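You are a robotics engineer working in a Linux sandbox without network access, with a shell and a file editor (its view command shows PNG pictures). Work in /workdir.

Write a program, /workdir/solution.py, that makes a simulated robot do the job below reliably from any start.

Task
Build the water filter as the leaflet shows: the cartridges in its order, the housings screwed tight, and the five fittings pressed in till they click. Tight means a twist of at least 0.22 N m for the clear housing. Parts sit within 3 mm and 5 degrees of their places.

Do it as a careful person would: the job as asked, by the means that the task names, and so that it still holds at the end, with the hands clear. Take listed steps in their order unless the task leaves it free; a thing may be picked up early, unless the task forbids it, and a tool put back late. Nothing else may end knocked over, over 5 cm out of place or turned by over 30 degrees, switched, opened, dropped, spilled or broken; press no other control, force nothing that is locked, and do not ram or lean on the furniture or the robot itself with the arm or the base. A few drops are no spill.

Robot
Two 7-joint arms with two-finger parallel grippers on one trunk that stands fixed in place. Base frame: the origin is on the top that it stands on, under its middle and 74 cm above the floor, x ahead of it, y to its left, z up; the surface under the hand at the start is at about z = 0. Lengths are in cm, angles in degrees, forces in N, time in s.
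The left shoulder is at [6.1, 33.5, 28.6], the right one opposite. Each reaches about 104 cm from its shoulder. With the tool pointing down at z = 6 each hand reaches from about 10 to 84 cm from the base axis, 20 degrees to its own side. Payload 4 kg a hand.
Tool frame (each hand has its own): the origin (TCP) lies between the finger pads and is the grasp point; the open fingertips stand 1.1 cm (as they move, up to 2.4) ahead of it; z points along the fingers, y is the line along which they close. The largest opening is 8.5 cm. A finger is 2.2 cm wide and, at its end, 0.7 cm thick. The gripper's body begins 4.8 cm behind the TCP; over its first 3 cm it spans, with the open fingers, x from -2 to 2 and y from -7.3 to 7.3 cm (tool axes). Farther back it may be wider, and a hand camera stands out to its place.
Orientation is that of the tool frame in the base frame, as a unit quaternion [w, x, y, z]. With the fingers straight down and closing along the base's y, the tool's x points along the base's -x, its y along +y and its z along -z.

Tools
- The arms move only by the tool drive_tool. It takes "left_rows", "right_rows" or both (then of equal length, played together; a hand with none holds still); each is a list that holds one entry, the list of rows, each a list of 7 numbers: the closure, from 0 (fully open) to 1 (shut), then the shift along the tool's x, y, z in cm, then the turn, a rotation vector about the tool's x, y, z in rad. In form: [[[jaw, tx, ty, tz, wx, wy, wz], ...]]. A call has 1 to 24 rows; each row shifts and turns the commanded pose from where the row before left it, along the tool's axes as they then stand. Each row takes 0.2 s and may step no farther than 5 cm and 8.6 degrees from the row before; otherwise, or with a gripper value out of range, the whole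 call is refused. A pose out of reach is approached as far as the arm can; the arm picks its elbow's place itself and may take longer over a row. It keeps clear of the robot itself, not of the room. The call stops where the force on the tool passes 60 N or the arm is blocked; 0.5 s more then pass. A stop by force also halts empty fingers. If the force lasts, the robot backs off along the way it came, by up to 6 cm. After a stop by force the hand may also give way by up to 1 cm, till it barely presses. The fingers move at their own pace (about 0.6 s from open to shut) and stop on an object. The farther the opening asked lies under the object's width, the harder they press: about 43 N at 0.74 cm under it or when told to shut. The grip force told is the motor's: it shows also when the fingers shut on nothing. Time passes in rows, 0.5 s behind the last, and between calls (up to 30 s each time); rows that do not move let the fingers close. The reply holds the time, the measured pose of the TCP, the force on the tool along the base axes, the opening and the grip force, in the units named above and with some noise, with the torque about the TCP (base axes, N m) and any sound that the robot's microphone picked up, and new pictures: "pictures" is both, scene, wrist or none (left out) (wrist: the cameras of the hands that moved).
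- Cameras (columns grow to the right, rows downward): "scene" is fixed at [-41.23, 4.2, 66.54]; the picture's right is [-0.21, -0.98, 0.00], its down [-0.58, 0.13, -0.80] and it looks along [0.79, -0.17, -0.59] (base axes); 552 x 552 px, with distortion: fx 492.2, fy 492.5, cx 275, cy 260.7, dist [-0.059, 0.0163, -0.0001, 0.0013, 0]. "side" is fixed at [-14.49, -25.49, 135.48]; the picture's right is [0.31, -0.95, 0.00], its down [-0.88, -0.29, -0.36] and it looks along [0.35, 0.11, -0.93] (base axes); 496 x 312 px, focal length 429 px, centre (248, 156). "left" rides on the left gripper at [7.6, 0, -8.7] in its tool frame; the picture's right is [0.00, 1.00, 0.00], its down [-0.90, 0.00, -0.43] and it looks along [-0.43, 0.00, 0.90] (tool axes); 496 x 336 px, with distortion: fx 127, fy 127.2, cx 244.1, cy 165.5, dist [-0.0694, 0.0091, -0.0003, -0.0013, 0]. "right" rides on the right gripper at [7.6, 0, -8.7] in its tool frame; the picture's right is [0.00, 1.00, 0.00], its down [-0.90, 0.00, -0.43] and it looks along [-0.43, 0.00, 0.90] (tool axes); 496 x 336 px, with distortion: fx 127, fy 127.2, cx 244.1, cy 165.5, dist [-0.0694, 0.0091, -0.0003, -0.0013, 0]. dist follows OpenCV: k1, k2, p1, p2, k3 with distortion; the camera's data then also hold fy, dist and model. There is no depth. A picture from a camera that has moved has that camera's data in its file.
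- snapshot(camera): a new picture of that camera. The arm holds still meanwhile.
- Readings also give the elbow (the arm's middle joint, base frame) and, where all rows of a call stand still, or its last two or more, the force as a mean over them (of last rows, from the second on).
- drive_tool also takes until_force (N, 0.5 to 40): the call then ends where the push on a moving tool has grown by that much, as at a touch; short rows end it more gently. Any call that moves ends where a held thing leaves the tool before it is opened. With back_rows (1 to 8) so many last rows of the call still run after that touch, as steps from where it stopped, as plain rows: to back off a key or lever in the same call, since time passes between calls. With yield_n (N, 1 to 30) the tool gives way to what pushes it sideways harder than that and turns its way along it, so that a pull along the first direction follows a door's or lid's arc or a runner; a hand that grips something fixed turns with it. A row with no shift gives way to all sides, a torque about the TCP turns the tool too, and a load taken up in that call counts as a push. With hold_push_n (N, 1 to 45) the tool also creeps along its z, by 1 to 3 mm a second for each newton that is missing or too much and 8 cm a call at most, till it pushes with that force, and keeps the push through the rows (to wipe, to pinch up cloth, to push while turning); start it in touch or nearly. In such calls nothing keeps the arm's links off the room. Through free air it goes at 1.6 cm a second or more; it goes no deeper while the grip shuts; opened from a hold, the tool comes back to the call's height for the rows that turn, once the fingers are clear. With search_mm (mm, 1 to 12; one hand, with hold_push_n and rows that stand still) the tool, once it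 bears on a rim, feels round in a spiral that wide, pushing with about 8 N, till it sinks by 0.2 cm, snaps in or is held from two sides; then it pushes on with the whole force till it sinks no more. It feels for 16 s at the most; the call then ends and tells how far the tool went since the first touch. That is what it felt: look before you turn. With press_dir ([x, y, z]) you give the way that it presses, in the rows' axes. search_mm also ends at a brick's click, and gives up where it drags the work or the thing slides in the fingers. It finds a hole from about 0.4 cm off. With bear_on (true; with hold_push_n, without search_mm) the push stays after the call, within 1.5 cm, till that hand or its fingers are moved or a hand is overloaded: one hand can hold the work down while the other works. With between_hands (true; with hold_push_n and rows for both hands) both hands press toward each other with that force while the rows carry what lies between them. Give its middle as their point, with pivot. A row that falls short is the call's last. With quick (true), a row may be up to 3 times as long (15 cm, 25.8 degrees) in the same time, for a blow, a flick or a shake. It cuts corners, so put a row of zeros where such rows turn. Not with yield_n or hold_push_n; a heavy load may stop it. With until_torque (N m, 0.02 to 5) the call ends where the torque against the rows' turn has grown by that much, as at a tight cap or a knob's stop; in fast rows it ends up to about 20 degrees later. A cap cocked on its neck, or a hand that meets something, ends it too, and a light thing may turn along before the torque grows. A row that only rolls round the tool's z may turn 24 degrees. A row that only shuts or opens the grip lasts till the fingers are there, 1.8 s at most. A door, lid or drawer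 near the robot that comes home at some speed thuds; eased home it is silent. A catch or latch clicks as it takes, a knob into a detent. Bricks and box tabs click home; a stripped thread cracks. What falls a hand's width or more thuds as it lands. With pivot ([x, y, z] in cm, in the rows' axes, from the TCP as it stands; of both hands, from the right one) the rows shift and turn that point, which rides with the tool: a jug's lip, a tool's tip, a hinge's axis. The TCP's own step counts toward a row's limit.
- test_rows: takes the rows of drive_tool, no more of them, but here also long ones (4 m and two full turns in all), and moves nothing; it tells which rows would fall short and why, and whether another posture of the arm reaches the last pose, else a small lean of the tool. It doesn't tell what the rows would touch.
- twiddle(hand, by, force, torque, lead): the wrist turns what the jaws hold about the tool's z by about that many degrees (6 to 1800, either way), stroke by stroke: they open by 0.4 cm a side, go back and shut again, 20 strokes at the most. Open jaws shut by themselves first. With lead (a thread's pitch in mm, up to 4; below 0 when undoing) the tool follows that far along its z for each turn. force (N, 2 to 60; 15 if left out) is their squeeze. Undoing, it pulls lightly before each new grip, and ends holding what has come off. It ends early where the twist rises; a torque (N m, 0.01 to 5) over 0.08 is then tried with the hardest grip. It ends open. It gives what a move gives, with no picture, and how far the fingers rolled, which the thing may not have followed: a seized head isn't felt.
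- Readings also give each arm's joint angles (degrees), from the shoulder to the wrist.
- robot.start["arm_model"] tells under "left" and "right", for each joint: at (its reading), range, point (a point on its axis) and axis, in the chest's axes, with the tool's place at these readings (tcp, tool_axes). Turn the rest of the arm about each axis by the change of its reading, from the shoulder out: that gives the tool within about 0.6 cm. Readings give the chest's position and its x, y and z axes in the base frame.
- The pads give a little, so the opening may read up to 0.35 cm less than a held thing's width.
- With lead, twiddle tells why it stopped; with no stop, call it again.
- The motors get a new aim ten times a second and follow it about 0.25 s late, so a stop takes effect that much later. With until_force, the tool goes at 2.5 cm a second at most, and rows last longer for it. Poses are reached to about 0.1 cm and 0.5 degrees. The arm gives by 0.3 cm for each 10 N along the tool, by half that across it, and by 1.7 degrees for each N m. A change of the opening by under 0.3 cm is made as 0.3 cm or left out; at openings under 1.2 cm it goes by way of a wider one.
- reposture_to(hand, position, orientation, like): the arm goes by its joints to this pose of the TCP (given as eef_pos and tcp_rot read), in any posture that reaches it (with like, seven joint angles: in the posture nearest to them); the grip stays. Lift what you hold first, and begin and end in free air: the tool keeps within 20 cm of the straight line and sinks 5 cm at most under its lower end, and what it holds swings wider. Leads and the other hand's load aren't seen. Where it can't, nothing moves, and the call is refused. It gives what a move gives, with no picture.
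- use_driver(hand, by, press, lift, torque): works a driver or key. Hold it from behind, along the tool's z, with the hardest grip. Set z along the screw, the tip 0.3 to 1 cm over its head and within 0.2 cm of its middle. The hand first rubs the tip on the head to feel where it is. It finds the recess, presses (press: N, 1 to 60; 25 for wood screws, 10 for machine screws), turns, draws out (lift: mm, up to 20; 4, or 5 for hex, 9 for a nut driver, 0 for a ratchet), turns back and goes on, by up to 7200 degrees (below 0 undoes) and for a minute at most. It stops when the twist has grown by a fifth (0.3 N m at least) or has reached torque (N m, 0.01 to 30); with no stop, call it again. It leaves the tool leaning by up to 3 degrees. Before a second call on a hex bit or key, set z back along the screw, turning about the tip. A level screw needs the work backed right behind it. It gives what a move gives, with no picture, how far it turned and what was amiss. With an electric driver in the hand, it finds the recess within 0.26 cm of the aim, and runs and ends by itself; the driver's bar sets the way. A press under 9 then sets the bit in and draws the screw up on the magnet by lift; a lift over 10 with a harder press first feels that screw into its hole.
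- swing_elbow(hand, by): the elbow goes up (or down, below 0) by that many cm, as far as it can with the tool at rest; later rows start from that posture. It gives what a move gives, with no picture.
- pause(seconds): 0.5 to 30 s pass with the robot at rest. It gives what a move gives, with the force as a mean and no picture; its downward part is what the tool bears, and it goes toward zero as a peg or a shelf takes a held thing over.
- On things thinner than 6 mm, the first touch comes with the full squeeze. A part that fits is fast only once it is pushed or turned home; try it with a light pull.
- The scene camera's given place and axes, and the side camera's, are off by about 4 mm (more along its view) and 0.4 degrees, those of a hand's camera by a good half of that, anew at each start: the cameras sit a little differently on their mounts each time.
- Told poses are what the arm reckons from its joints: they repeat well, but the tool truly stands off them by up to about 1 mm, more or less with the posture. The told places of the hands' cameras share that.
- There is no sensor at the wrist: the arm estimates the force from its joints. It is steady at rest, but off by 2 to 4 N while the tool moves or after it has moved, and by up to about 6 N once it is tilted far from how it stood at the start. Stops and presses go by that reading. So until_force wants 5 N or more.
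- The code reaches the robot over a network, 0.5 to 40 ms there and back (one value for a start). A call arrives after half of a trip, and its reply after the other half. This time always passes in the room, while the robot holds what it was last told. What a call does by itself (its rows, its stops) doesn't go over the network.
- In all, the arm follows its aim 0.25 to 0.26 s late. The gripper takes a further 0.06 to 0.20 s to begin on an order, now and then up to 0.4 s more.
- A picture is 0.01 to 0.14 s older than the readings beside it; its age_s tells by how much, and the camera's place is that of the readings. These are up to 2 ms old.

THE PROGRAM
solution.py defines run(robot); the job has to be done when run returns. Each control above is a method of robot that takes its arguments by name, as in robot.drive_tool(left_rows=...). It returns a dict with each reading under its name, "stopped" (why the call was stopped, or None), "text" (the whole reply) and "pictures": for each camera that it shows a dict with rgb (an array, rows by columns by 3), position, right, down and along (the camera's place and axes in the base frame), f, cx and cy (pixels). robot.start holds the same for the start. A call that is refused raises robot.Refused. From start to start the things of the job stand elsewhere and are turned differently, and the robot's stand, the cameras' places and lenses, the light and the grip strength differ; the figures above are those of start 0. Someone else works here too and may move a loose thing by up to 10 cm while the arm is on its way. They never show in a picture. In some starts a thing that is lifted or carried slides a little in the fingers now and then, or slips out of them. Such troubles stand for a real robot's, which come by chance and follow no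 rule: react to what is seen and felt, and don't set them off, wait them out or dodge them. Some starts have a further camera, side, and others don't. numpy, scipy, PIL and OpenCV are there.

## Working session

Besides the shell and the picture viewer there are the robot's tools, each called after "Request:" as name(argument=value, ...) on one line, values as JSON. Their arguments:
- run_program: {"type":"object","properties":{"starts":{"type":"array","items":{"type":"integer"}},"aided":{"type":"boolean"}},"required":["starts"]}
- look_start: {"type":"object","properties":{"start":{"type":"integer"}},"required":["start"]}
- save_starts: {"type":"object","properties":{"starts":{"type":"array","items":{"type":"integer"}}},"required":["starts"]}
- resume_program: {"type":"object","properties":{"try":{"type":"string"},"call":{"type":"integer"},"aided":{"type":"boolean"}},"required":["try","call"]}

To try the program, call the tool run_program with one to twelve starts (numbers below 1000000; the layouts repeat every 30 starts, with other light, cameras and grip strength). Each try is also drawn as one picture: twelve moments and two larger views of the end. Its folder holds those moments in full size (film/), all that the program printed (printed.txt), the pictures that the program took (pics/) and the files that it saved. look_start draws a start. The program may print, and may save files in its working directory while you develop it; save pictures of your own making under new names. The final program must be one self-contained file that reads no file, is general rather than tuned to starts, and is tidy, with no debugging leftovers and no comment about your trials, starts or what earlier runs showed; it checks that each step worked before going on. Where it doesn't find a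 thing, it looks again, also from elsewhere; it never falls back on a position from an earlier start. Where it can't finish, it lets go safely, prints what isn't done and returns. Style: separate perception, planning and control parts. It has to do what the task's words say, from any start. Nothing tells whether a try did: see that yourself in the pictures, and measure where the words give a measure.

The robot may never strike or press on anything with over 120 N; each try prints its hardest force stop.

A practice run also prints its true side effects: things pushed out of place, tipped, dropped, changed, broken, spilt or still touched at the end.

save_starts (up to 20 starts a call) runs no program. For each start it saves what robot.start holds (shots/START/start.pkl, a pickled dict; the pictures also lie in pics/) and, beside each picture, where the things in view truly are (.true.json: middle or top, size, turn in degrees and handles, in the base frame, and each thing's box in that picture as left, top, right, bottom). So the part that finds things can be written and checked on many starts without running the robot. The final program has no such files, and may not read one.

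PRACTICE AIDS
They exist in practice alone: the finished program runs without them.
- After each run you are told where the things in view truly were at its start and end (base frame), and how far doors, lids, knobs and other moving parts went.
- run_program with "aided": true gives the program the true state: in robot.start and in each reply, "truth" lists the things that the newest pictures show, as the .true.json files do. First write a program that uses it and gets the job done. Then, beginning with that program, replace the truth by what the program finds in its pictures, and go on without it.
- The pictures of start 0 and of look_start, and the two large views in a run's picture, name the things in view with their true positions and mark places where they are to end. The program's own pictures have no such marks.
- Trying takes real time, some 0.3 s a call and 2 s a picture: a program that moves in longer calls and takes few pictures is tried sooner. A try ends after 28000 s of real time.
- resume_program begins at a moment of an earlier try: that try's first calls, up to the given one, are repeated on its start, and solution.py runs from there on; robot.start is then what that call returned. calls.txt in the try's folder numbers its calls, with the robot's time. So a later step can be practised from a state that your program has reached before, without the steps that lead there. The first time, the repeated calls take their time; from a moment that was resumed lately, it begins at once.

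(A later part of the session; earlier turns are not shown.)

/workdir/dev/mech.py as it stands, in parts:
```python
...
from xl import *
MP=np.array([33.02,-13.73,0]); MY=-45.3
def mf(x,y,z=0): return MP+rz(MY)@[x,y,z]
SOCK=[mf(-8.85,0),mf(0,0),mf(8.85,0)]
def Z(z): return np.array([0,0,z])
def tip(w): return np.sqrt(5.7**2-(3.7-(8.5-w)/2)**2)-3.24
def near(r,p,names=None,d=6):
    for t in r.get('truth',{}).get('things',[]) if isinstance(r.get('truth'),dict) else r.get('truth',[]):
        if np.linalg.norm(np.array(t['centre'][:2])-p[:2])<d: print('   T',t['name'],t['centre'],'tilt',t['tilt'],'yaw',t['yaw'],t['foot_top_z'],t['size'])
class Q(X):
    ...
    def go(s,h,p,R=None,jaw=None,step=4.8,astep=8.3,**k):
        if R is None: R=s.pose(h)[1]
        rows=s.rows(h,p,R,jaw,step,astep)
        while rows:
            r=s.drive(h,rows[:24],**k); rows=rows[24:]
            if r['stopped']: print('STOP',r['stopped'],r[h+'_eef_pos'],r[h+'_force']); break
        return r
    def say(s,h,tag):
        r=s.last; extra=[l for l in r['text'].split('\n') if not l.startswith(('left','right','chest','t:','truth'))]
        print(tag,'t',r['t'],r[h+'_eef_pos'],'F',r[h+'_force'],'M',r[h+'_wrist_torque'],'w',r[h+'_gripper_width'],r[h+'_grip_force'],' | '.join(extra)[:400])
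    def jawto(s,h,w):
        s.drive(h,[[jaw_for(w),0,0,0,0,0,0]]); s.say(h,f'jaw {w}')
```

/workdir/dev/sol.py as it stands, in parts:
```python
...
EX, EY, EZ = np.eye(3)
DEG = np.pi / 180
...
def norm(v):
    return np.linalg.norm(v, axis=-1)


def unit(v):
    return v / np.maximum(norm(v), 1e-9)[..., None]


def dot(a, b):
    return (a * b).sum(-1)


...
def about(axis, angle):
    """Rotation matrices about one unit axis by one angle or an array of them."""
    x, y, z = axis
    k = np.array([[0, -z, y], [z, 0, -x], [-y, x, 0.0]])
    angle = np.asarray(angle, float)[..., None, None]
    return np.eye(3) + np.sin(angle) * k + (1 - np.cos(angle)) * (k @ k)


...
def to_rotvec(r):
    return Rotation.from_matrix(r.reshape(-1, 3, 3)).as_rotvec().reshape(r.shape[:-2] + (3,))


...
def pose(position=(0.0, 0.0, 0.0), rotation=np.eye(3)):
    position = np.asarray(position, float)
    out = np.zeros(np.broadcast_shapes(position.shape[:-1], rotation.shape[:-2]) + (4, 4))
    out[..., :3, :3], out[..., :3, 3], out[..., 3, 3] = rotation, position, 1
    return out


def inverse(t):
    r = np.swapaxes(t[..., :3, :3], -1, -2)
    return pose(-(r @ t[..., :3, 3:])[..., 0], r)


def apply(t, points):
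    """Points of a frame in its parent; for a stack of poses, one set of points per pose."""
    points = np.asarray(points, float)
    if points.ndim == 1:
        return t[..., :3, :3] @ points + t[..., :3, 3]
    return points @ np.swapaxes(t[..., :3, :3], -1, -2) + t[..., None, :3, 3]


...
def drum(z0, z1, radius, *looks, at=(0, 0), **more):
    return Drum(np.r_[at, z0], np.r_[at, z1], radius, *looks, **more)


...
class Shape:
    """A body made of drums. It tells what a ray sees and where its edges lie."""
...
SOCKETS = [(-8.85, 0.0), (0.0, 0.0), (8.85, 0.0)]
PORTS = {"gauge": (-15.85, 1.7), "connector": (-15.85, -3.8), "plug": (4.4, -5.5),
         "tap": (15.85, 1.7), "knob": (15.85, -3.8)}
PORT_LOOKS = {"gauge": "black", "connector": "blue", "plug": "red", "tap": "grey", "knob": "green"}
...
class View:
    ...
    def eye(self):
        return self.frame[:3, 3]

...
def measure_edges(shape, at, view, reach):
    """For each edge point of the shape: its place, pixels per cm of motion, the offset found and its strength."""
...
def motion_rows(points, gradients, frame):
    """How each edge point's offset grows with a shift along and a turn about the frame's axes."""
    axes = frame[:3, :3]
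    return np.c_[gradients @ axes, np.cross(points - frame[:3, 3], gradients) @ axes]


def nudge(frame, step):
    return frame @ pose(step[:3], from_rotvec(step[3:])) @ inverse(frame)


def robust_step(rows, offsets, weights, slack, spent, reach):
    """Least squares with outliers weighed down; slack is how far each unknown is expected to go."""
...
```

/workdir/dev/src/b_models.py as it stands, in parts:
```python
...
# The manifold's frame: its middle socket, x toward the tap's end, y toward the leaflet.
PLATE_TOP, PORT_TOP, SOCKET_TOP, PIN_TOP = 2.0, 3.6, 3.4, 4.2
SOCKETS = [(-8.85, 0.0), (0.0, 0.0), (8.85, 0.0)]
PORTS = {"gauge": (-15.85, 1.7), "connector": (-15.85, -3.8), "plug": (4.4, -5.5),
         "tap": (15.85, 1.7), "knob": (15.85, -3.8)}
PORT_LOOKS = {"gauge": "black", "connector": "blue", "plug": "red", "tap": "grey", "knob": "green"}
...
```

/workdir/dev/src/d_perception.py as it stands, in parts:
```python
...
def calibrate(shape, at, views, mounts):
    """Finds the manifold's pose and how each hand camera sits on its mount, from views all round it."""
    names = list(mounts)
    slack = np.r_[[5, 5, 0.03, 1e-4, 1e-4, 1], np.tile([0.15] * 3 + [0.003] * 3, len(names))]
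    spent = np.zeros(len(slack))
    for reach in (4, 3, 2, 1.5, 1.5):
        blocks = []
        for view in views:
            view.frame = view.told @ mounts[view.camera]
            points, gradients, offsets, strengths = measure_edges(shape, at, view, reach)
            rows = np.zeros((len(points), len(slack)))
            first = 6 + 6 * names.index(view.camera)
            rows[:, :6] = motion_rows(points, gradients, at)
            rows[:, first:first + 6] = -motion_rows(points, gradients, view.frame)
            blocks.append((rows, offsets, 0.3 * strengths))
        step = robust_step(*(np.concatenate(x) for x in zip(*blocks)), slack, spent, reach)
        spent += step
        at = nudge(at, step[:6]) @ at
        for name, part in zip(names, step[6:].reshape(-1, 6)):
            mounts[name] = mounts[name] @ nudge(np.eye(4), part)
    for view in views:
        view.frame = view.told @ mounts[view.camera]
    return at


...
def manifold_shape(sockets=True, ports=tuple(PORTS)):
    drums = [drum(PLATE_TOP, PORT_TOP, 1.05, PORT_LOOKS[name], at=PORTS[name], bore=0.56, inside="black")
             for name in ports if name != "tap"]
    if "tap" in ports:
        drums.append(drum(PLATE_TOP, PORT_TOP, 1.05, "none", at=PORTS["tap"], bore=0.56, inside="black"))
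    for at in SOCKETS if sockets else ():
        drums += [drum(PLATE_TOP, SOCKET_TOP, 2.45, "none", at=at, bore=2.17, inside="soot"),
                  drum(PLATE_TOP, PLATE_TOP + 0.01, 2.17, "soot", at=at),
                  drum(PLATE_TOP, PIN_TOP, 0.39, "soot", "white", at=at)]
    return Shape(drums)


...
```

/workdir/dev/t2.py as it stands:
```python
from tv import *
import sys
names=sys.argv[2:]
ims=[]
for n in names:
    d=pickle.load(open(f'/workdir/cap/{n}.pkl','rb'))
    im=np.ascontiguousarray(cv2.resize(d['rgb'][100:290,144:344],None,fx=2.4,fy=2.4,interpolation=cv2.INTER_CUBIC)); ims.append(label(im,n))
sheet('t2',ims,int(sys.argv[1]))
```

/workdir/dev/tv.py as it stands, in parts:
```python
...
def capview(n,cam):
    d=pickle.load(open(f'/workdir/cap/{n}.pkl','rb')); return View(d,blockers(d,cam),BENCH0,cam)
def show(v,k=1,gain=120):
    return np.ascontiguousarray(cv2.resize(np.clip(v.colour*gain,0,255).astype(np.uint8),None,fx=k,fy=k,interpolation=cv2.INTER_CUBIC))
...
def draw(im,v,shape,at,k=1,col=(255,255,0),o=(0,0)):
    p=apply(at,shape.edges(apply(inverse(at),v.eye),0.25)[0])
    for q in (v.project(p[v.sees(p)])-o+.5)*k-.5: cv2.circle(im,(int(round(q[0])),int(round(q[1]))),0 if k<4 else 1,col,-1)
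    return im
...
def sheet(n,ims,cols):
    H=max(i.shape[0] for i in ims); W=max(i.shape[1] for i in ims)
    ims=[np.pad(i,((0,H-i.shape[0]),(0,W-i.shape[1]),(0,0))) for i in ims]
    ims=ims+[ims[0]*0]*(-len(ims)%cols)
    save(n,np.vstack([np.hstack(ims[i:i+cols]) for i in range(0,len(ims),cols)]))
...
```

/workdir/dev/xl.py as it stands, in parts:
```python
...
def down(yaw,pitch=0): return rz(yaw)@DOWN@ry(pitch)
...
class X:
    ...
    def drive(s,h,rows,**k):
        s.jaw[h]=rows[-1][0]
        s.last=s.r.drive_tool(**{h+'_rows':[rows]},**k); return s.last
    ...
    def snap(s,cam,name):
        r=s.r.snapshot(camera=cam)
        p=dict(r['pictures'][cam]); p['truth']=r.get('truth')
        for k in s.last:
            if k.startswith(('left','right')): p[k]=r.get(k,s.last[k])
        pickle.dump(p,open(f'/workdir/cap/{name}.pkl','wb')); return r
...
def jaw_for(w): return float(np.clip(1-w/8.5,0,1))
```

```bash
cd /workdir/dev; cat > t5.py <<'E'
from tv import *
import sys
at=pose([33.15,-14.0,0],about(EZ,-45.3*DEG))
vs=[capview(f'm{i}','left') for i in range(12)]+[capview(f'base{i}','left') for i in (-14,-7,0,7,14)]+[capview(n,'left') for n in ['seal0_above','seal1_after']]
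# features: rings (x,y,z,r, look outside, look inside)
F={}
for n in PORTS: F[n]=dict(x=PORTS[n][0],y=PORTS[n][1],z=0.,R=1.0,r=0.58)
for i,p in enumerate(SOCKETS): F[i]=dict(x=p[0],y=p[1]-0.1,z=0.,R=2.45,r=2.17)
for f in F.values(): f['x']*=0.97; f['y']*=0.97
def shape(n):
    f=F[n]; a=(f['x'],f['y']); z=f['z']
    if n in PORTS: return Shape([drum(2.8+z,4.2+z,f['R'],PORT_LOOKS[n] if n!='tap' else 'none',at=a,bore=f['r'],inside='black')])
    return Shape([drum(2.8+z,4.4+z,f['R'],'none',at=a,bore=f['r'],inside='soot'),drum(2.8+z,2.81+z,f['r'],'soot',at=a),drum(2.8+z,4.8+z,0.36,'soot','white',at=a)])
mount=np.eye(4); names=list(F); nF=len(names)
for it,reach in enumerate((6,6,5,4,4,3,3,2,2,1.5,1.5,1.5,1.5,1.5)):
    freez=it>=10
    R=[];O=[];W=[]
    for vi,v in enumerate(vs):
        v.frame=v.told@mount
        for k,n in enumerate(names):
            f=F[n]; p,g,o,s=measure_edges(shape(n),at,v,reach)
            if not len(p): continue
            rows=np.zeros((len(p),6+5*nF)); rows[:,:6]=-motion_rows(p,g,v.frame)
            gl=g@at[:3,:3]; pl=apply(inverse(at),p)-[f['x'],f['y'],0]; rad=norm(pl[:,:2]); gr=dot(gl[:,:2],unit(pl[:,:2]))
            rows[:,6+5*k:9+5*k]=gl; rows[:,9+5*k]=gr*(abs(rad-f['R'])<.02); rows[:,10+5*k]=gr*(abs(rad-f['r'])<.02)
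            R.append(rows);O.append(o);W.append(s)
    R,O,W=map(np.concatenate,(R,O,W))
    slack=np.r_[[1]*3+[.02]*3,np.tile([1,1,1 if freez else 1e-4,.1 if it>3 else 1e-4,.1 if it>3 else 1e-4],nF)]
    st=robust_step(R,O,W,slack,np.zeros(len(slack)),reach)
    mount=mount@nudge(np.eye(4),st[:6])
    for k,n in enumerate(names):
        for j,key in enumerate('xyzRr'): F[n][key]+=st[6+5*k+j]
    res=O-R@st
    if it in (9,13):
        print(it,'med res',np.median(abs(res[W>.5])),'mount',mount[:3,3],np.degrees(to_rotvec(mount[:3,:3])))
        for n in names: print('  ',n,{k:round(float(x),2) for k,x in F[n].items()})
ims=[]
for i in (1,3,5,7,9,11):
    v=vs[i]; im=show(v,4)
    for n in names: draw(im,v,shape(n),at,4)
    ims.append(im[330:950,500:1450].copy())
sheet('cal',ims,2)
E
python3 t5.py
```

```text
9 med res 0.18577455638818793 mount [ 0.04 -0.02 -0.47] [-0.3  -0.19 -0.17]
   gauge {'x': -16.07, 'y': 1.62, 'z': 0.0, 'R': 1.01, 'r': 0.53}
   connector {'x': -16.06, 'y': -3.79, 'z': 0.0, 'R': 1.0, 'r': 0.52}
   plug {'x': 4.15, 'y': -5.57, 'z': 0.0, 'R': 1.0, 'r': 0.51}
   tap {'x': 15.39, 'y': 1.62, 'z': -0.0, 'R': 0.99, 'r': 0.5}
   knob {'x': 15.52, 'y': -3.9, 'z': 0.0, 'R': 0.99, 'r': 0.54}
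   0 {'x': -9.08, 'y': -0.25, 'z': 0.0, 'R': 2.11, 'r': 2.11}
   1 {'x': -0.28, 'y': -0.2, 'z': -0.0, 'R': 2.1, 'r': 2.11}
   2 {'x': 8.52, 'y': -0.15, 'z': -0.0, 'R': 2.1, 'r': 2.11}
13 med res 0.18223923904014366 mount [ 0.03 -0.   -0.5 ] [-0.3  -0.18 -0.16]
   gauge {'x': -16.07, 'y': 1.62, 'z': 0.04, 'R': 1.01, 'r': 0.53}
   connector {'x': -16.06, 'y': -3.79, 'z': 0.02, 'R': 1.0, 'r': 0.51}
   plug {'x': 4.15, 'y': -5.57, 'z': 0.02, 'R': 1.0, 'r': 0.5}
   tap {'x': 15.47, 'y': 1.68, 'z': -0.06, 'R': 0.99, 'r': 0.5}
   knob {'x': 15.52, 'y': -3.9, 'z': 0.03, 'R': 0.99, 'r': 0.54}
   0 {'x': -9.08, 'y': -0.25, 'z': 0.04, 'R': 2.11, 'r': 2.11}
   1 {'x': -0.28, 'y': -0.2, 'z': 0.04, 'R': 2.1, 'r': 2.11}
   2 {'x': 8.52, 'y': -0.15, 'z': 0.03, 'R': 2.1, 'r': 2.11}
```

View /workdir/v/cal.png

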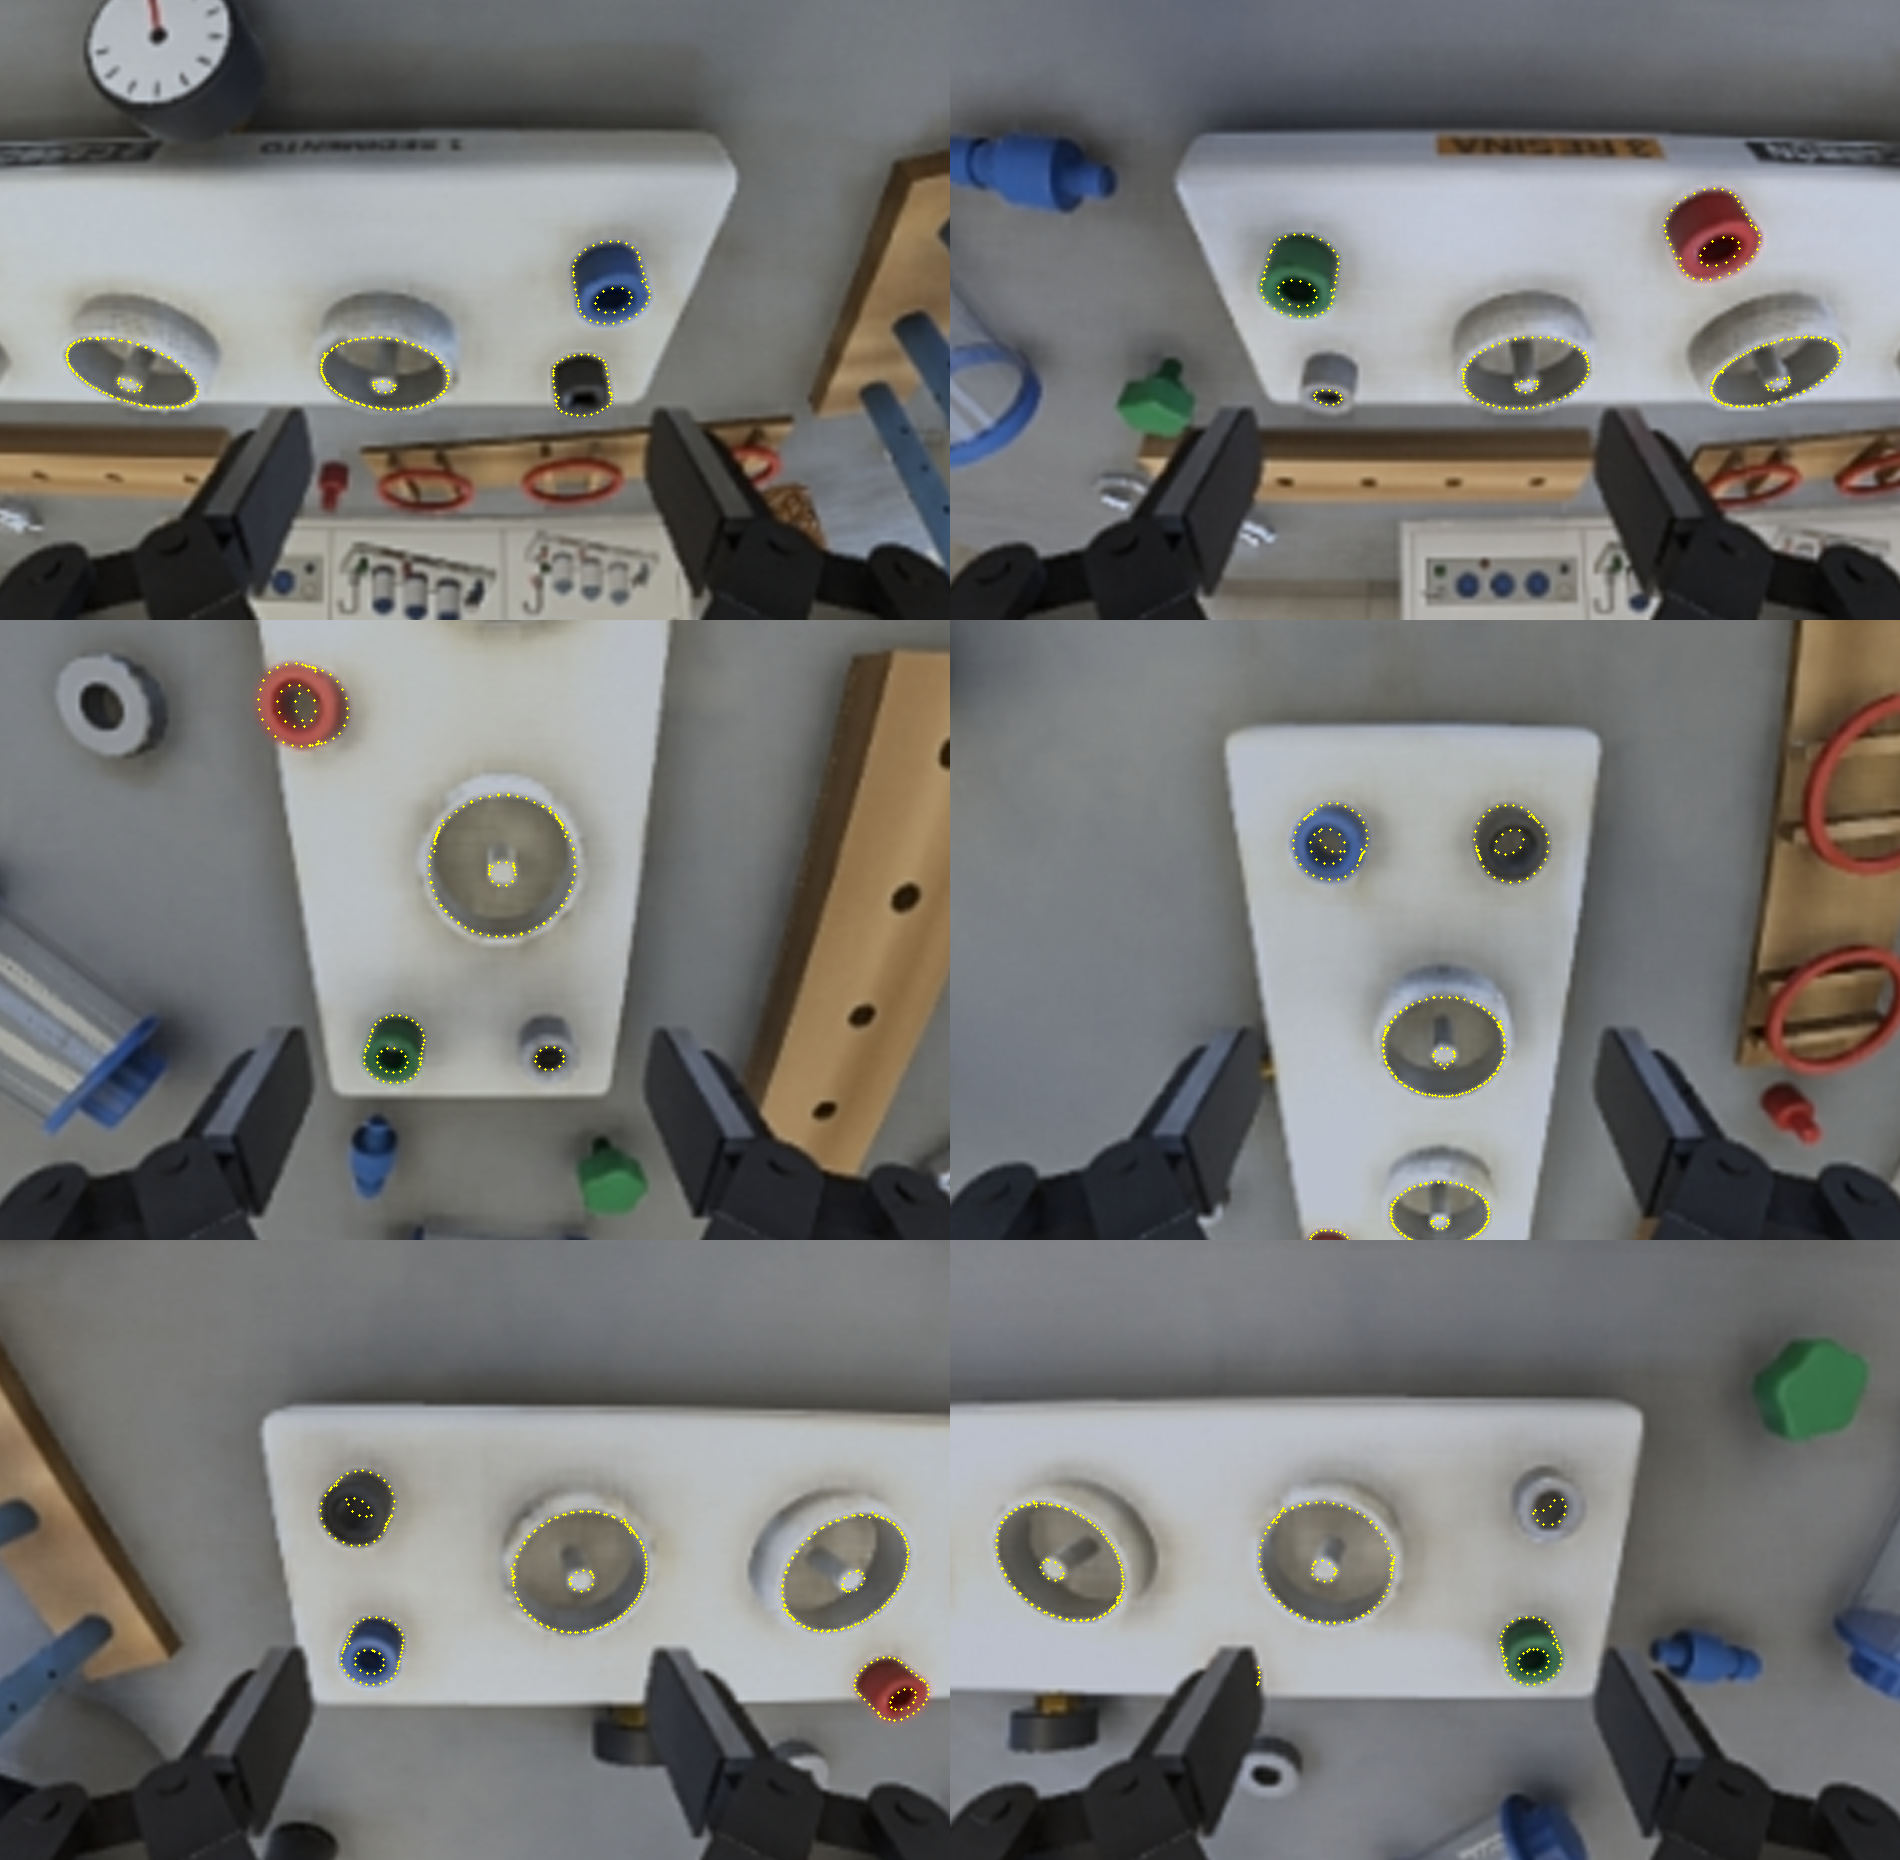

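```bash
cd /workdir; python3 - <<'E'
import re
p='dev/src/b_models.py'; s=open(p).read()
s=s.replace("2.0, 3.6, 3.4, 4.2","2.8, 4.2, 4.4, 4.8").replace("[(-8.85, 0.0), (0.0, 0.0), (8.85, 0.0)]","[(-8.8, 0.0), (0.0, 0.0), (8.8, 0.0)]")
s=s.replace('''{"gauge": (-15.85, 1.7), "connector": (-15.85, -3.8), "plug": (4.4, -5.5),
         "tap": (15.85, 1.7), "knob": (15.85, -3.8)}''','''{"gauge": (-15.8, 1.9), "connector": (-15.8, -3.5), "plug": (4.4, -5.4),
         "tap": (15.8, 1.8), "knob": (15.8, -3.8)}''')
open(p,'w').write(s)
p='dev/src/d_perception.py'; s=open(p).read()
s=s.replace("PORT_TOP, 1.05,","PORT_TOP, 1.0,").replace("bore=0.56","bore=0.52").replace("2.45, \"none\", at=at, bore=2.17","2.4, \"none\", at=at, bore=2.11").replace("0.01, 2.17,","0.01, 2.11,").replace("PIN_TOP, 0.39","PIN_TOP, 0.36")
s=s.replace("np.tile([0.15] * 3 + [0.003] * 3","np.tile([0.25, 0.25, 0.5] + [0.005] * 3")
open(p,'w').write(s)
p='dev/mech.py'; s=open(p).read()
s=s.replace("[33.02,-13.73,0]); MY=-45.3","[32.81,-13.94,0]); MY=-45.0").replace("8.85","8.8").replace("print('STOP',r['stopped'],","print('STOP',r['stopped'][:70],").replace("[:400]","[:300]")
open(p,'w').write(s)
E
cat > solution.py <<'E'
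import sys
sys.path.insert(0,'/workdir/dev')
from mech import *
def run(robot):
    x=Q(robot); h='left'
    x.go('right',[45,-48,34])
    seals=[np.array(p) for p in ([23.8,14.5,0],[31.0,9.1,0],[38.2,3.8,0])]
    for i,(p,w) in enumerate(zip(seals,(5.8,0,5.6))):
        s=SOCK[i]
        if w:
            R=down(-37+90)
            x.go(h,p+Z(14),R,jaw_for(7.2)); x.go(h,p+Z(1.85-0.9+tip(5.8)))
            x.jawto(h,w); x.go(h,p+Z(9)); r=x.snap(h,f'seal{i}_held'); near(r,p); x.say(h,'held')
            x.go(h,s+Z(9),down(MY))
            x.go(h,s+Z(5.2+tip(5.8)-0.9)); r=x.snap(h,f'seal{i}_above'); near(r,s)
            x.go(h,s+Z(2.85+tip(5.8)),until_force=8,step=0.5); x.say(h,'down'); r=x.snap(h,f'seal{i}_down'); near(r,s)
            x.jawto(h,7.2); x.go(h,s+Z(9)); r=x.snap(h,f'seal{i}_after'); near(r,s)
        else:
            R=down(-37); o=R@[0,2.75,0]
            x.go(h,p+o+Z(14),R,jaw_for(2.0)); x.go(h,p+o+Z(1.85-0.5+tip(0.5)))
            x.jawto(h,0); x.go(h,p+o+Z(9)); r=x.snap(h,f'seal{i}_held'); near(r,p); x.say(h,'held')
            R=down(MY); o=R@[0,2.75,0]
            x.go(h,s+o+Z(9),R); r=x.snap(h,f'seal{i}_above'); near(r,s)
            x.go(h,s+o+Z(4.5+tip(0.5)),until_force=8,step=0.5); x.say(h,'down'); r=x.snap(h,f'seal{i}_down'); near(r,s)
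            x.jawto(h,1.4); x.go(h,s+o+Z(9)); r=x.snap(h,f'seal{i}_after'); near(r,s)
    tubes=[np.array(p) for p in ([10.1,3,0],[12.5,7.6,0],[15,12.2,0])][::-1]
    for i,p in enumerate(tubes):
        s=SOCK[2-i]; R=down(62+180-360 if 0 else 62)
        x.go(h,np.r_[x.pose(h)[0][:2],22]); x.go(h,p+Z(22),R,jaw_for(3.5)); x.go(h,p+Z(9.2)); x.jawto(h,0)
        x.go(h,p+Z(12),step=0.5); x.say(h,'pulled'); x.go(h,p+Z(22)); r=x.snap(h,f'tube{i}_held'); near(r,p,d=1)
        off=np.array([0.15*i,0,0])
        x.go(h,s+off+Z(22),down(45)); x.go(h,s+off+Z(13.4)); r=x.snap(h,f'tube{i}_above'); near(r,s,d=1)
        x.go(h,s+off+Z(10.6),until_force=8,step=0.4); x.say(h,'down'); r=x.snap(h,f'tube{i}_down'); near(r,s,d=1)
        x.drive(h,[[1,0,0,0,0,0,0]]*5,hold_push_n=15,search_mm=4); x.say(h,'search')
        x.jawto(h,3.5); x.go(h,s+Z(16)); r=x.snap(h,f'tube{i}_after'); near(r,s,d=1)
E
```

```text
(no output)
```

Request:
run_program(starts=[0], aided=true)

```text
start 0: the program ran to its end; ended at 94 s after 87 calls; force stops 0; side effects: none; picture: runs/011_start0/film.png
truly, at the start (base frame, cm): red seal middle [23.8, 14.5, 1.9], turned -37.0 degrees; core tube middle [10.1, 3.0, 5.6], turned -28.0 degrees; white cartridge middle [14.6, 24.6, 3.6], turned 178.0 degrees; grey collar middle [26.6, -25.9, 0.6], turned -165.0 degrees; red seal middle [31.0, 9.1, 1.9], turned -37.0 degrees; core tube middle [12.5, 7.6, 5.6], turned -28.0 degrees; black cartridge middle [3.8, -12.0, 3.6], turned -74.0 degrees; grey collar middle [36.0, -50.5, 0.6], turned 177.0 degrees; red seal middle [38.2, 3.8, 1.9], turned -37.0 degrees; core tube middle [15.0, 12.2, 5.6], turned -28.0 degrees; orange cartridge middle [24.1, 26.3, 3.6], turned 155.0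 degrees; grey collar middle [41.9, -46.9, 0.6], turned 145.0 degrees; clear housing middle [55.1, -37.0, 2.9], turned -141.0 degrees; clear housing middle [30.1, -37.5, 2.9], turned -3.0 degrees; clear housing middle [65.2, -41.7, 2.9], turned -169.0 degrees; pressure gauge middle [21.1, -19.4, 1.8], turned -1.0 degrees
truly, at the end (base frame, cm): red seal middle [26.6, -7.8, 4.1], turned -134.0 degrees; core tube middle [26.5, -7.7, 7.2], turned -45.0 degrees; white cartridge middle [14.6, 24.6, 3.6], turned 178.0 degrees; grey collar middle [26.6, -25.9, 0.6], turned -165.0 degrees; red seal middle [32.9, -13.9, 4.4], turned -46.0 degrees; core tube middle [32.8, -13.9, 7.2], turned -46.0 degrees; black cartridge middle [3.8, -12.0, 3.6], turned -74.0 degrees; grey collar middle [36.0, -50.5, 0.6], turned 177.0 degrees; red seal middle [38.5, 2.8, 1.7], turned -41.0 degrees; core tube middle [39.0, -20.2, 7.2], turned -46.0 degrees; orange cartridge middle [24.1, 26.3, 3.6], turned 155.0 degrees; grey collar middle [41.9, -46.9, 0.6], turned 145.0 degrees; clear housing middle [55.1, -37.0, 2.9], turned -141.0 degrees; clear housing middle [30.1, -37.5, 2.9], turned -3.0 degrees; clear housing middle [65.2, -41.7, 2.9], turned -169.0 degrees; pressure gauge middle [21.1, -19.4, 1.8], turned -1.0 degrees
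]
STOP stopped in row 4 (left hand): the force on the tool changed by as much [32.89, -13.9, 12.64] [-0.2, 0.4, 0.6]
down t 70.5 [32.89, -13.9, 12.64] F [-0.2, 0.4, 0.6] M [0.06, 0.09, 0.06] w 1.39 42.6 stopped in row 4 (left hand): the force on the tool changed by as much as was asked; the commanded pose now lies on the row's line, as far along as the tool got
   T red seal [32.9, -13.9, 4.4] tilt 3 yaw -46.0 [4.0, 4.8] [6.0, 6.0, 0.5]
   T core tube [32.9, -14.0, 9.0] tilt 1 yaw -45.0 [4.6, 13.4] [1.4, 1.3, 8.8]
search t 73.5 [32.87, -13.96, 10.82] F [-2.0, 0.7, 0.5] M [0.02, -0.37, 0.1] w 1.39 42.1 the left tool went since the first touch: [-0.03, 0.0, -1.85] | stopped in row 5 (left hand): it sank and bears again, or is held from two sides; the commanded pose is now the measured one
jaw 3.5 t 74.5 [32.87, -13.96, 10.81] F [-1.7, 0.3, -0.1] M [-0.01, -0.38, 0.09] w 3.47 0.1 
   T red seal [32.9, -13.9, 4.4] tilt 3 yaw -46.0 [4.0, 4.8] [6.0, 6.0, 0.5]
   T core tube [32.8, -13.9, 7.2] tilt 0 yaw -46.0 [2.8, 11.6] [1.4, 1.3, 8.8]
jaw 0 t 80.3 [10.08, 2.95, 9.25] F [0.0, 1.5, 1.3] M [-0.17, -0.07, 0.04] w 1.39 43.3 
pulled t 82.0 [10.07, 3.0, 12.0] F [-2.0, 0.2, 1.1] M [-0.06, -0.42, 0.03] w 1.39 42.7 
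   T core tube [10.1, 3.1, 18.4] tilt 0 yaw -28.0 [14.0, 22.8] [1.4, 1.3, 8.8]
   T red seal [26.6, -7.8, 4.1] tilt 10 yaw -134.0 [3.4, 4.9] [6.0, 6.0, 0.5]
   T core tube [26.8, -7.7, 9.7] tilt 0 yaw -45.0 [5.3, 14.1] [1.4, 1.3, 8.8]
STOP stopped in row 4 (left hand): the force on the tool changed by as much [26.83, -7.72, 12.85] [-1.5, 1.3, 3.3]
down t 87.2 [26.83, -7.72, 12.85] F [-1.5, 1.3, 3.3] M [-0.17, -0.26, 0.05] w 1.39 42.9 stopped in row 4 (left hand): the force on the tool changed by as much as was asked; the commanded pose now lies on the row's line, as far along as the tool got
   T red seal [26.6, -7.8, 4.1] tilt 10 yaw -134.0 [3.4, 4.9] [6.0, 6.0, 0.5]
   T core tube [26.9, -7.7, 9.2] tilt 0 yaw -45.0 [4.8, 13.6] [1.4, 1.3, 8.8]
search t 92.0 [26.67, -7.55, 10.84] F [-1.1, 0.4, 2.2] M [-0.03, -0.3, 0.11] w 1.39 42.3 the left tool went since the first touch: [-0.19, 0.18, -2.0] | stopped in row 5 (left hand): it sank and bears again, or is held from two sides; the commanded pose is now the measured one
jaw 3.5 t 92.9 [26.66, -7.55, 10.82] F [-1.1, 0.3, 1.5] M [-0.09, -0.3, 0.1] w 3.47 0.0 
   T red seal [26.6, -7.8, 4.1] tilt 10 yaw -134.0 [3.4, 4.9] [6.0, 6.0, 0.5]
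   T core tube [26.5, -7.7, 7.2] tilt 1 yaw -45.0 [2.8, 11.6] [1.4, 1.3, 8.8]
```

```bash
cd /workdir; cut -c1-330 runs/011_start0/printed.txt; cd dev; python3 t2.py 4 seal{0,1,2}_{held,above,down,after} tube{0,2}_{held,above,down,after}
```

```text
jaw 5.8 t 6.6 [23.71, 14.43, 2.86] F [0.5, 0.8, 1.3] M [-0.05, 0.04, 0.03] w 5.85 0.2 
   T red seal [23.9, 14.5, 7.7] tilt 0 yaw -37.0 [7.4, 7.9] [6.0, 6.0, 0.5]
held t 7.5 [23.83, 14.43, 9.04] F [-0.3, 0.2, -2.0] M [0.09, -0.04, 0.14] w 5.85 0.7 
   T red seal [26.6, -7.8, 4.4] tilt 4 yaw -135.0 [3.9, 4.8] [6.0, 6.0, 0.5]
down t 12.5 [26.64, -7.78, 4.85] F [-1.3, -1.1, 4.5] M [0.07, -0.19, 0.11] w 5.92 4.4 
   T red seal [26.6, -7.8, 4.1] tilt 10 yaw -134.0 [3.4, 4.9] [6.0, 6.0, 0.5]
jaw 7.2 t 13.4 [26.66, -7.69, 4.69] F [-1.7, -0.2, 1.7] M [0.05, -0.33, 0.05] w 7.24 0.0 
   T red seal [26.6, -7.8, 4.1] tilt 10 yaw -134.0 [3.4, 4.9] [6.0, 6.0, 0.5]
jaw 0 t 18.6 [32.64, 11.26, 4.02] F [-0.7, 1.9, 10.0] M [-0.26, 0.09, 0.0] w 0.68 41.9 
   T red seal [31.1, 9.3, 6.6] tilt 0 yaw -39.0 [6.3, 6.9] [6.0, 6.0, 0.5]
held t 19.5 [32.65, 11.44, 8.78] F [-0.2, -0.3, 1.8] M [0.07, -0.11, -0.06] w 0.68 42.0 
   T red seal [33.1, -13.7, 6.8] tilt 0 yaw -46.0 [6.5, 7.0] [6.0, 6.0, 0.5]
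down t 23.1 [34.8, -12.04, 6.97] F [-0.1, -0.4, 1.4] M [0.02, 0.01, 0.07] w 0.68 42.2 
   T red seal [33.0, -13.9, 4.8] tilt 0 yaw -46.0 [4.5, 5.1] [6.0, 6.0, 0.5]
jaw 1.4 t 25.3 [34.76, -12.04, 7.0] F [-0.9, 0.4, 0.5] M [-0.02, -0.12, 0.11] w 1.39 0.2 
   T red seal [32.9, -13.9, 4.4] tilt 3 yaw -46.0 [4.0, 4.8] [6.0, 6.0, 0.5]
jaw 5.6 t 31.0 [38.15, 3.75, 2.86] F [0.1, 0.4, -0.1] M [-0.05, 0.04, 0.01] w 5.68 0.8 
   T red seal [38.3, 4.1, 7.6] tilt 0 yaw -38.0 [7.3, 7.8] [6.0, 6.0, 0.5]
held t 31.9 [38.14, 3.87, 9.08] F [0.2, 0.2, 2.4] M [0.05, -0.15, 0.0] w 5.64 0.8 
down t 37.0 [39.01, -20.14, 4.78] F [1.5, 1.1, 2.5] M [-0.06, 0.12, 0.06] w 5.64 0.0 
jaw 7.2 t 37.9 [39.01, -20.14, 4.78] F [1.5, 1.3, 2.2] M [-0.05, 0.13, 0.07] w 7.24 0.1 
jaw 0 t 45.1 [15.05, 12.22, 9.23] F [0.5, 2.3, 1.7] M [-0.25, -0.04, 0.11] w 1.39 43.5 
pulled t 46.8 [14.98, 12.19, 12.0] F [0.2, 0.6, 0.5] M [0.02, 0.07, 0.01] w 1.39 42.4 
   T core tube [15.0, 12.1, 18.4] tilt 1 yaw -28.0 [14.0, 22.8] [1.4, 1.3, 8.8]
   T core tube [39.1, -20.3, 9.9] tilt 0 yaw -46.0 [5.5, 14.3] [1.4, 1.3, 8.8]
STOP stopped in row 5 (left hand): the force on the tool changed by as much [39.06, -20.1, 12.63] [0.3, 1.1, 2.5]
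down t 52.8 [39.06, -20.1, 12.63] F [0.3, 1.1, 2.5] M [0.01, 0.11, 0.02] w 1.39 42.9 stopped in row 5 (left hand): the force on the tool changed by as much as was asked; the commanded pose now lies on the row's line, as far along as the tool got
   T core tube [39.0, -20.2, 9.0] tilt 0 yaw -46.0 [4.6, 13.4] [1.4, 1.3, 8.8]
search t 56.0 [39.06, -20.12, 10.81] F [-1.1, 0.3, 0.4] M [0.04, -0.11, 0.01] w 1.39 42.6 the left tool went since the first touch: [-0.03, 0.01, -1.86] | stopped in row 5 (left hand): it sank and bears again, or is held from two sides; the commanded pose is now the measured one
jaw 3.5 t 57.1 [39.06, -20.12, 10.8] F [-0.6, -0.2, -0.2] M [0.03, -0.12, 0.01] w 3.47 0.1 
   T core tube [39.0, -20.2, 7.2] tilt 0 yaw -46.0 [2.8, 11.6] [1.4, 1.3, 8.8]
jaw 0 t 63.3 [12.53, 7.56, 9.23] F [-0.4, 0.3, 0.6] M [-0.02, -0.13, 0.11] w 1.39 42.9 
pulled t 65.0 [12.48, 7.59, 12.04] F [1.3, 1.4, 0.4] M [-0.05, 0.1, -0.07] w 1.39 42.3 
   T core tube [12.5, 7.6, 18.4] tilt 0 yaw -28.0 [14.0, 22.8] [1.4, 1.3, 8.8]
   T red seal [32.9, -13.9, 4.4] tilt 3 yaw -46.0 [4.0, 4.8] [6.0, 6.0, 0.5]
   T core tube [32.9, -13.9, 9.7] tilt 0 yaw -45.0 [5.3, 14.1] [1.4, 1.3, 8.8]
STOP stopped in row 4 (left hand): the force on the tool changed by as much [32.89, -13.9, 12.64] [-0.2, 0.4, 0.6]
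down t 70.5 [32.89, -13.9, 12.64] F [-0.2, 0.4, 0.6] M [0.06, 0.09, 0.06] w 1.39 42.6 stopped in row 4 (left hand): the force on the tool changed by as much as was asked; the commanded pose now lies on the row's line, as far along as the tool got
   T red seal [32.9, -13.9, 4.4] tilt 3 yaw -46.0 [4.0, 4.8] [6.0, 6.0, 0.5]
   T core tube [32.9, -14.0, 9.0] tilt 1 yaw -45.0 [4.6, 13.4] [1.4, 1.3, 8.8]
search t 73.5 [32.87, -13.96, 10.82] F [-2.0, 0.7, 0.5] M [0.02, -0.37, 0.1] w 1.39 42.1 the left tool went since the first touch: [-0.03, 0.0, -1.85] | stopped in row 5 (left hand): it sank and bears again, or is held from two sides; the commanded pose is now the measured one
jaw 3.5 t 74.5 [32.87, -13.96, 10.81] F [-1.7, 0.3, -0.1] M [-0.01, -0.38, 0.09] w 3.47 0.1 
   T red seal [32.9, -13.9, 4.4] tilt 3 yaw -46.0 [4.0, 4.8] [6.0, 6.0, 0.5]
   T core tube [32.8, -13.9, 7.2] tilt 0 yaw -46.0 [2.8, 11.6] [1.4, 1.3, 8.8]
jaw 0 t 80.3 [10.08, 2.95, 9.25] F [0.0, 1.5, 1.3] M [-0.17, -0.07, 0.04] w 1.39 43.3 
pulled t 82.0 [10.07, 3.0, 12.0] F [-2.0, 0.2, 1.1] M [-0.06, -0.42, 0.03] w 1.39 42.7 
   T core tube [10.1, 3.1, 18.4] tilt 0 yaw -28.0 [14.0, 22.8] [1.4, 1.3, 8.8]
   T red seal [26.6, -7.8, 4.1] tilt 10 yaw -134.0 [3.4, 4.9] [6.0, 6.0, 0.5]
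   T core tube [26.8, -7.7, 9.7] tilt 0 yaw -45.0 [5.3, 14.1] [1.4, 1.3, 8.8]
STOP stopped in row 4 (left hand): the force on the tool changed by as much [26.83, -7.72, 12.85] [-1.5, 1.3, 3.3]
down t 87.2 [26.83, -7.72, 12.85] F [-1.5, 1.3, 3.3] M [-0.17, -0.26, 0.05] w 1.39 42.9 stopped in row 4 (left hand): the force on the tool changed by as much as was asked; the commanded pose now lies on the row's line, as far along as the tool got
   T red seal [26.6, -7.8, 4.1] tilt 10 yaw -134.0 [3.4, 4.9] [6.0, 6.0, 0.5]
   T core tube [26.9, -7.7, 9.2] tilt 0 yaw -45.0 [4.8, 13.6] [1.4, 1.3, 8.8]
search t 92.0 [26.67, -7.55, 10.84] F [-1.1, 0.4, 2.2] M [-0.03, -0.3, 0.11] w 1.39 42.3 the left tool went since the first touch: [-0.19, 0.18, -2.0] | stopped in row 5 (left hand): it sank and bears again, or is held from two sides; the commanded pose is now the measured one
jaw 3.5 t 92.9 [26.66, -7.55, 10.82] F [-1.1, 0.3, 1.5] M [-0.09, -0.3, 0.1] w 3.47 0.0 
   T red seal [26.6, -7.8, 4.1] tilt 10 yaw -134.0 [3.4, 4.9] [6.0, 6.0, 0.5]
   T core tube [26.5, -7.7, 7.2] tilt 1 yaw -45.0 [2.8, 11.6] [1.4, 1.3, 8.8]
```

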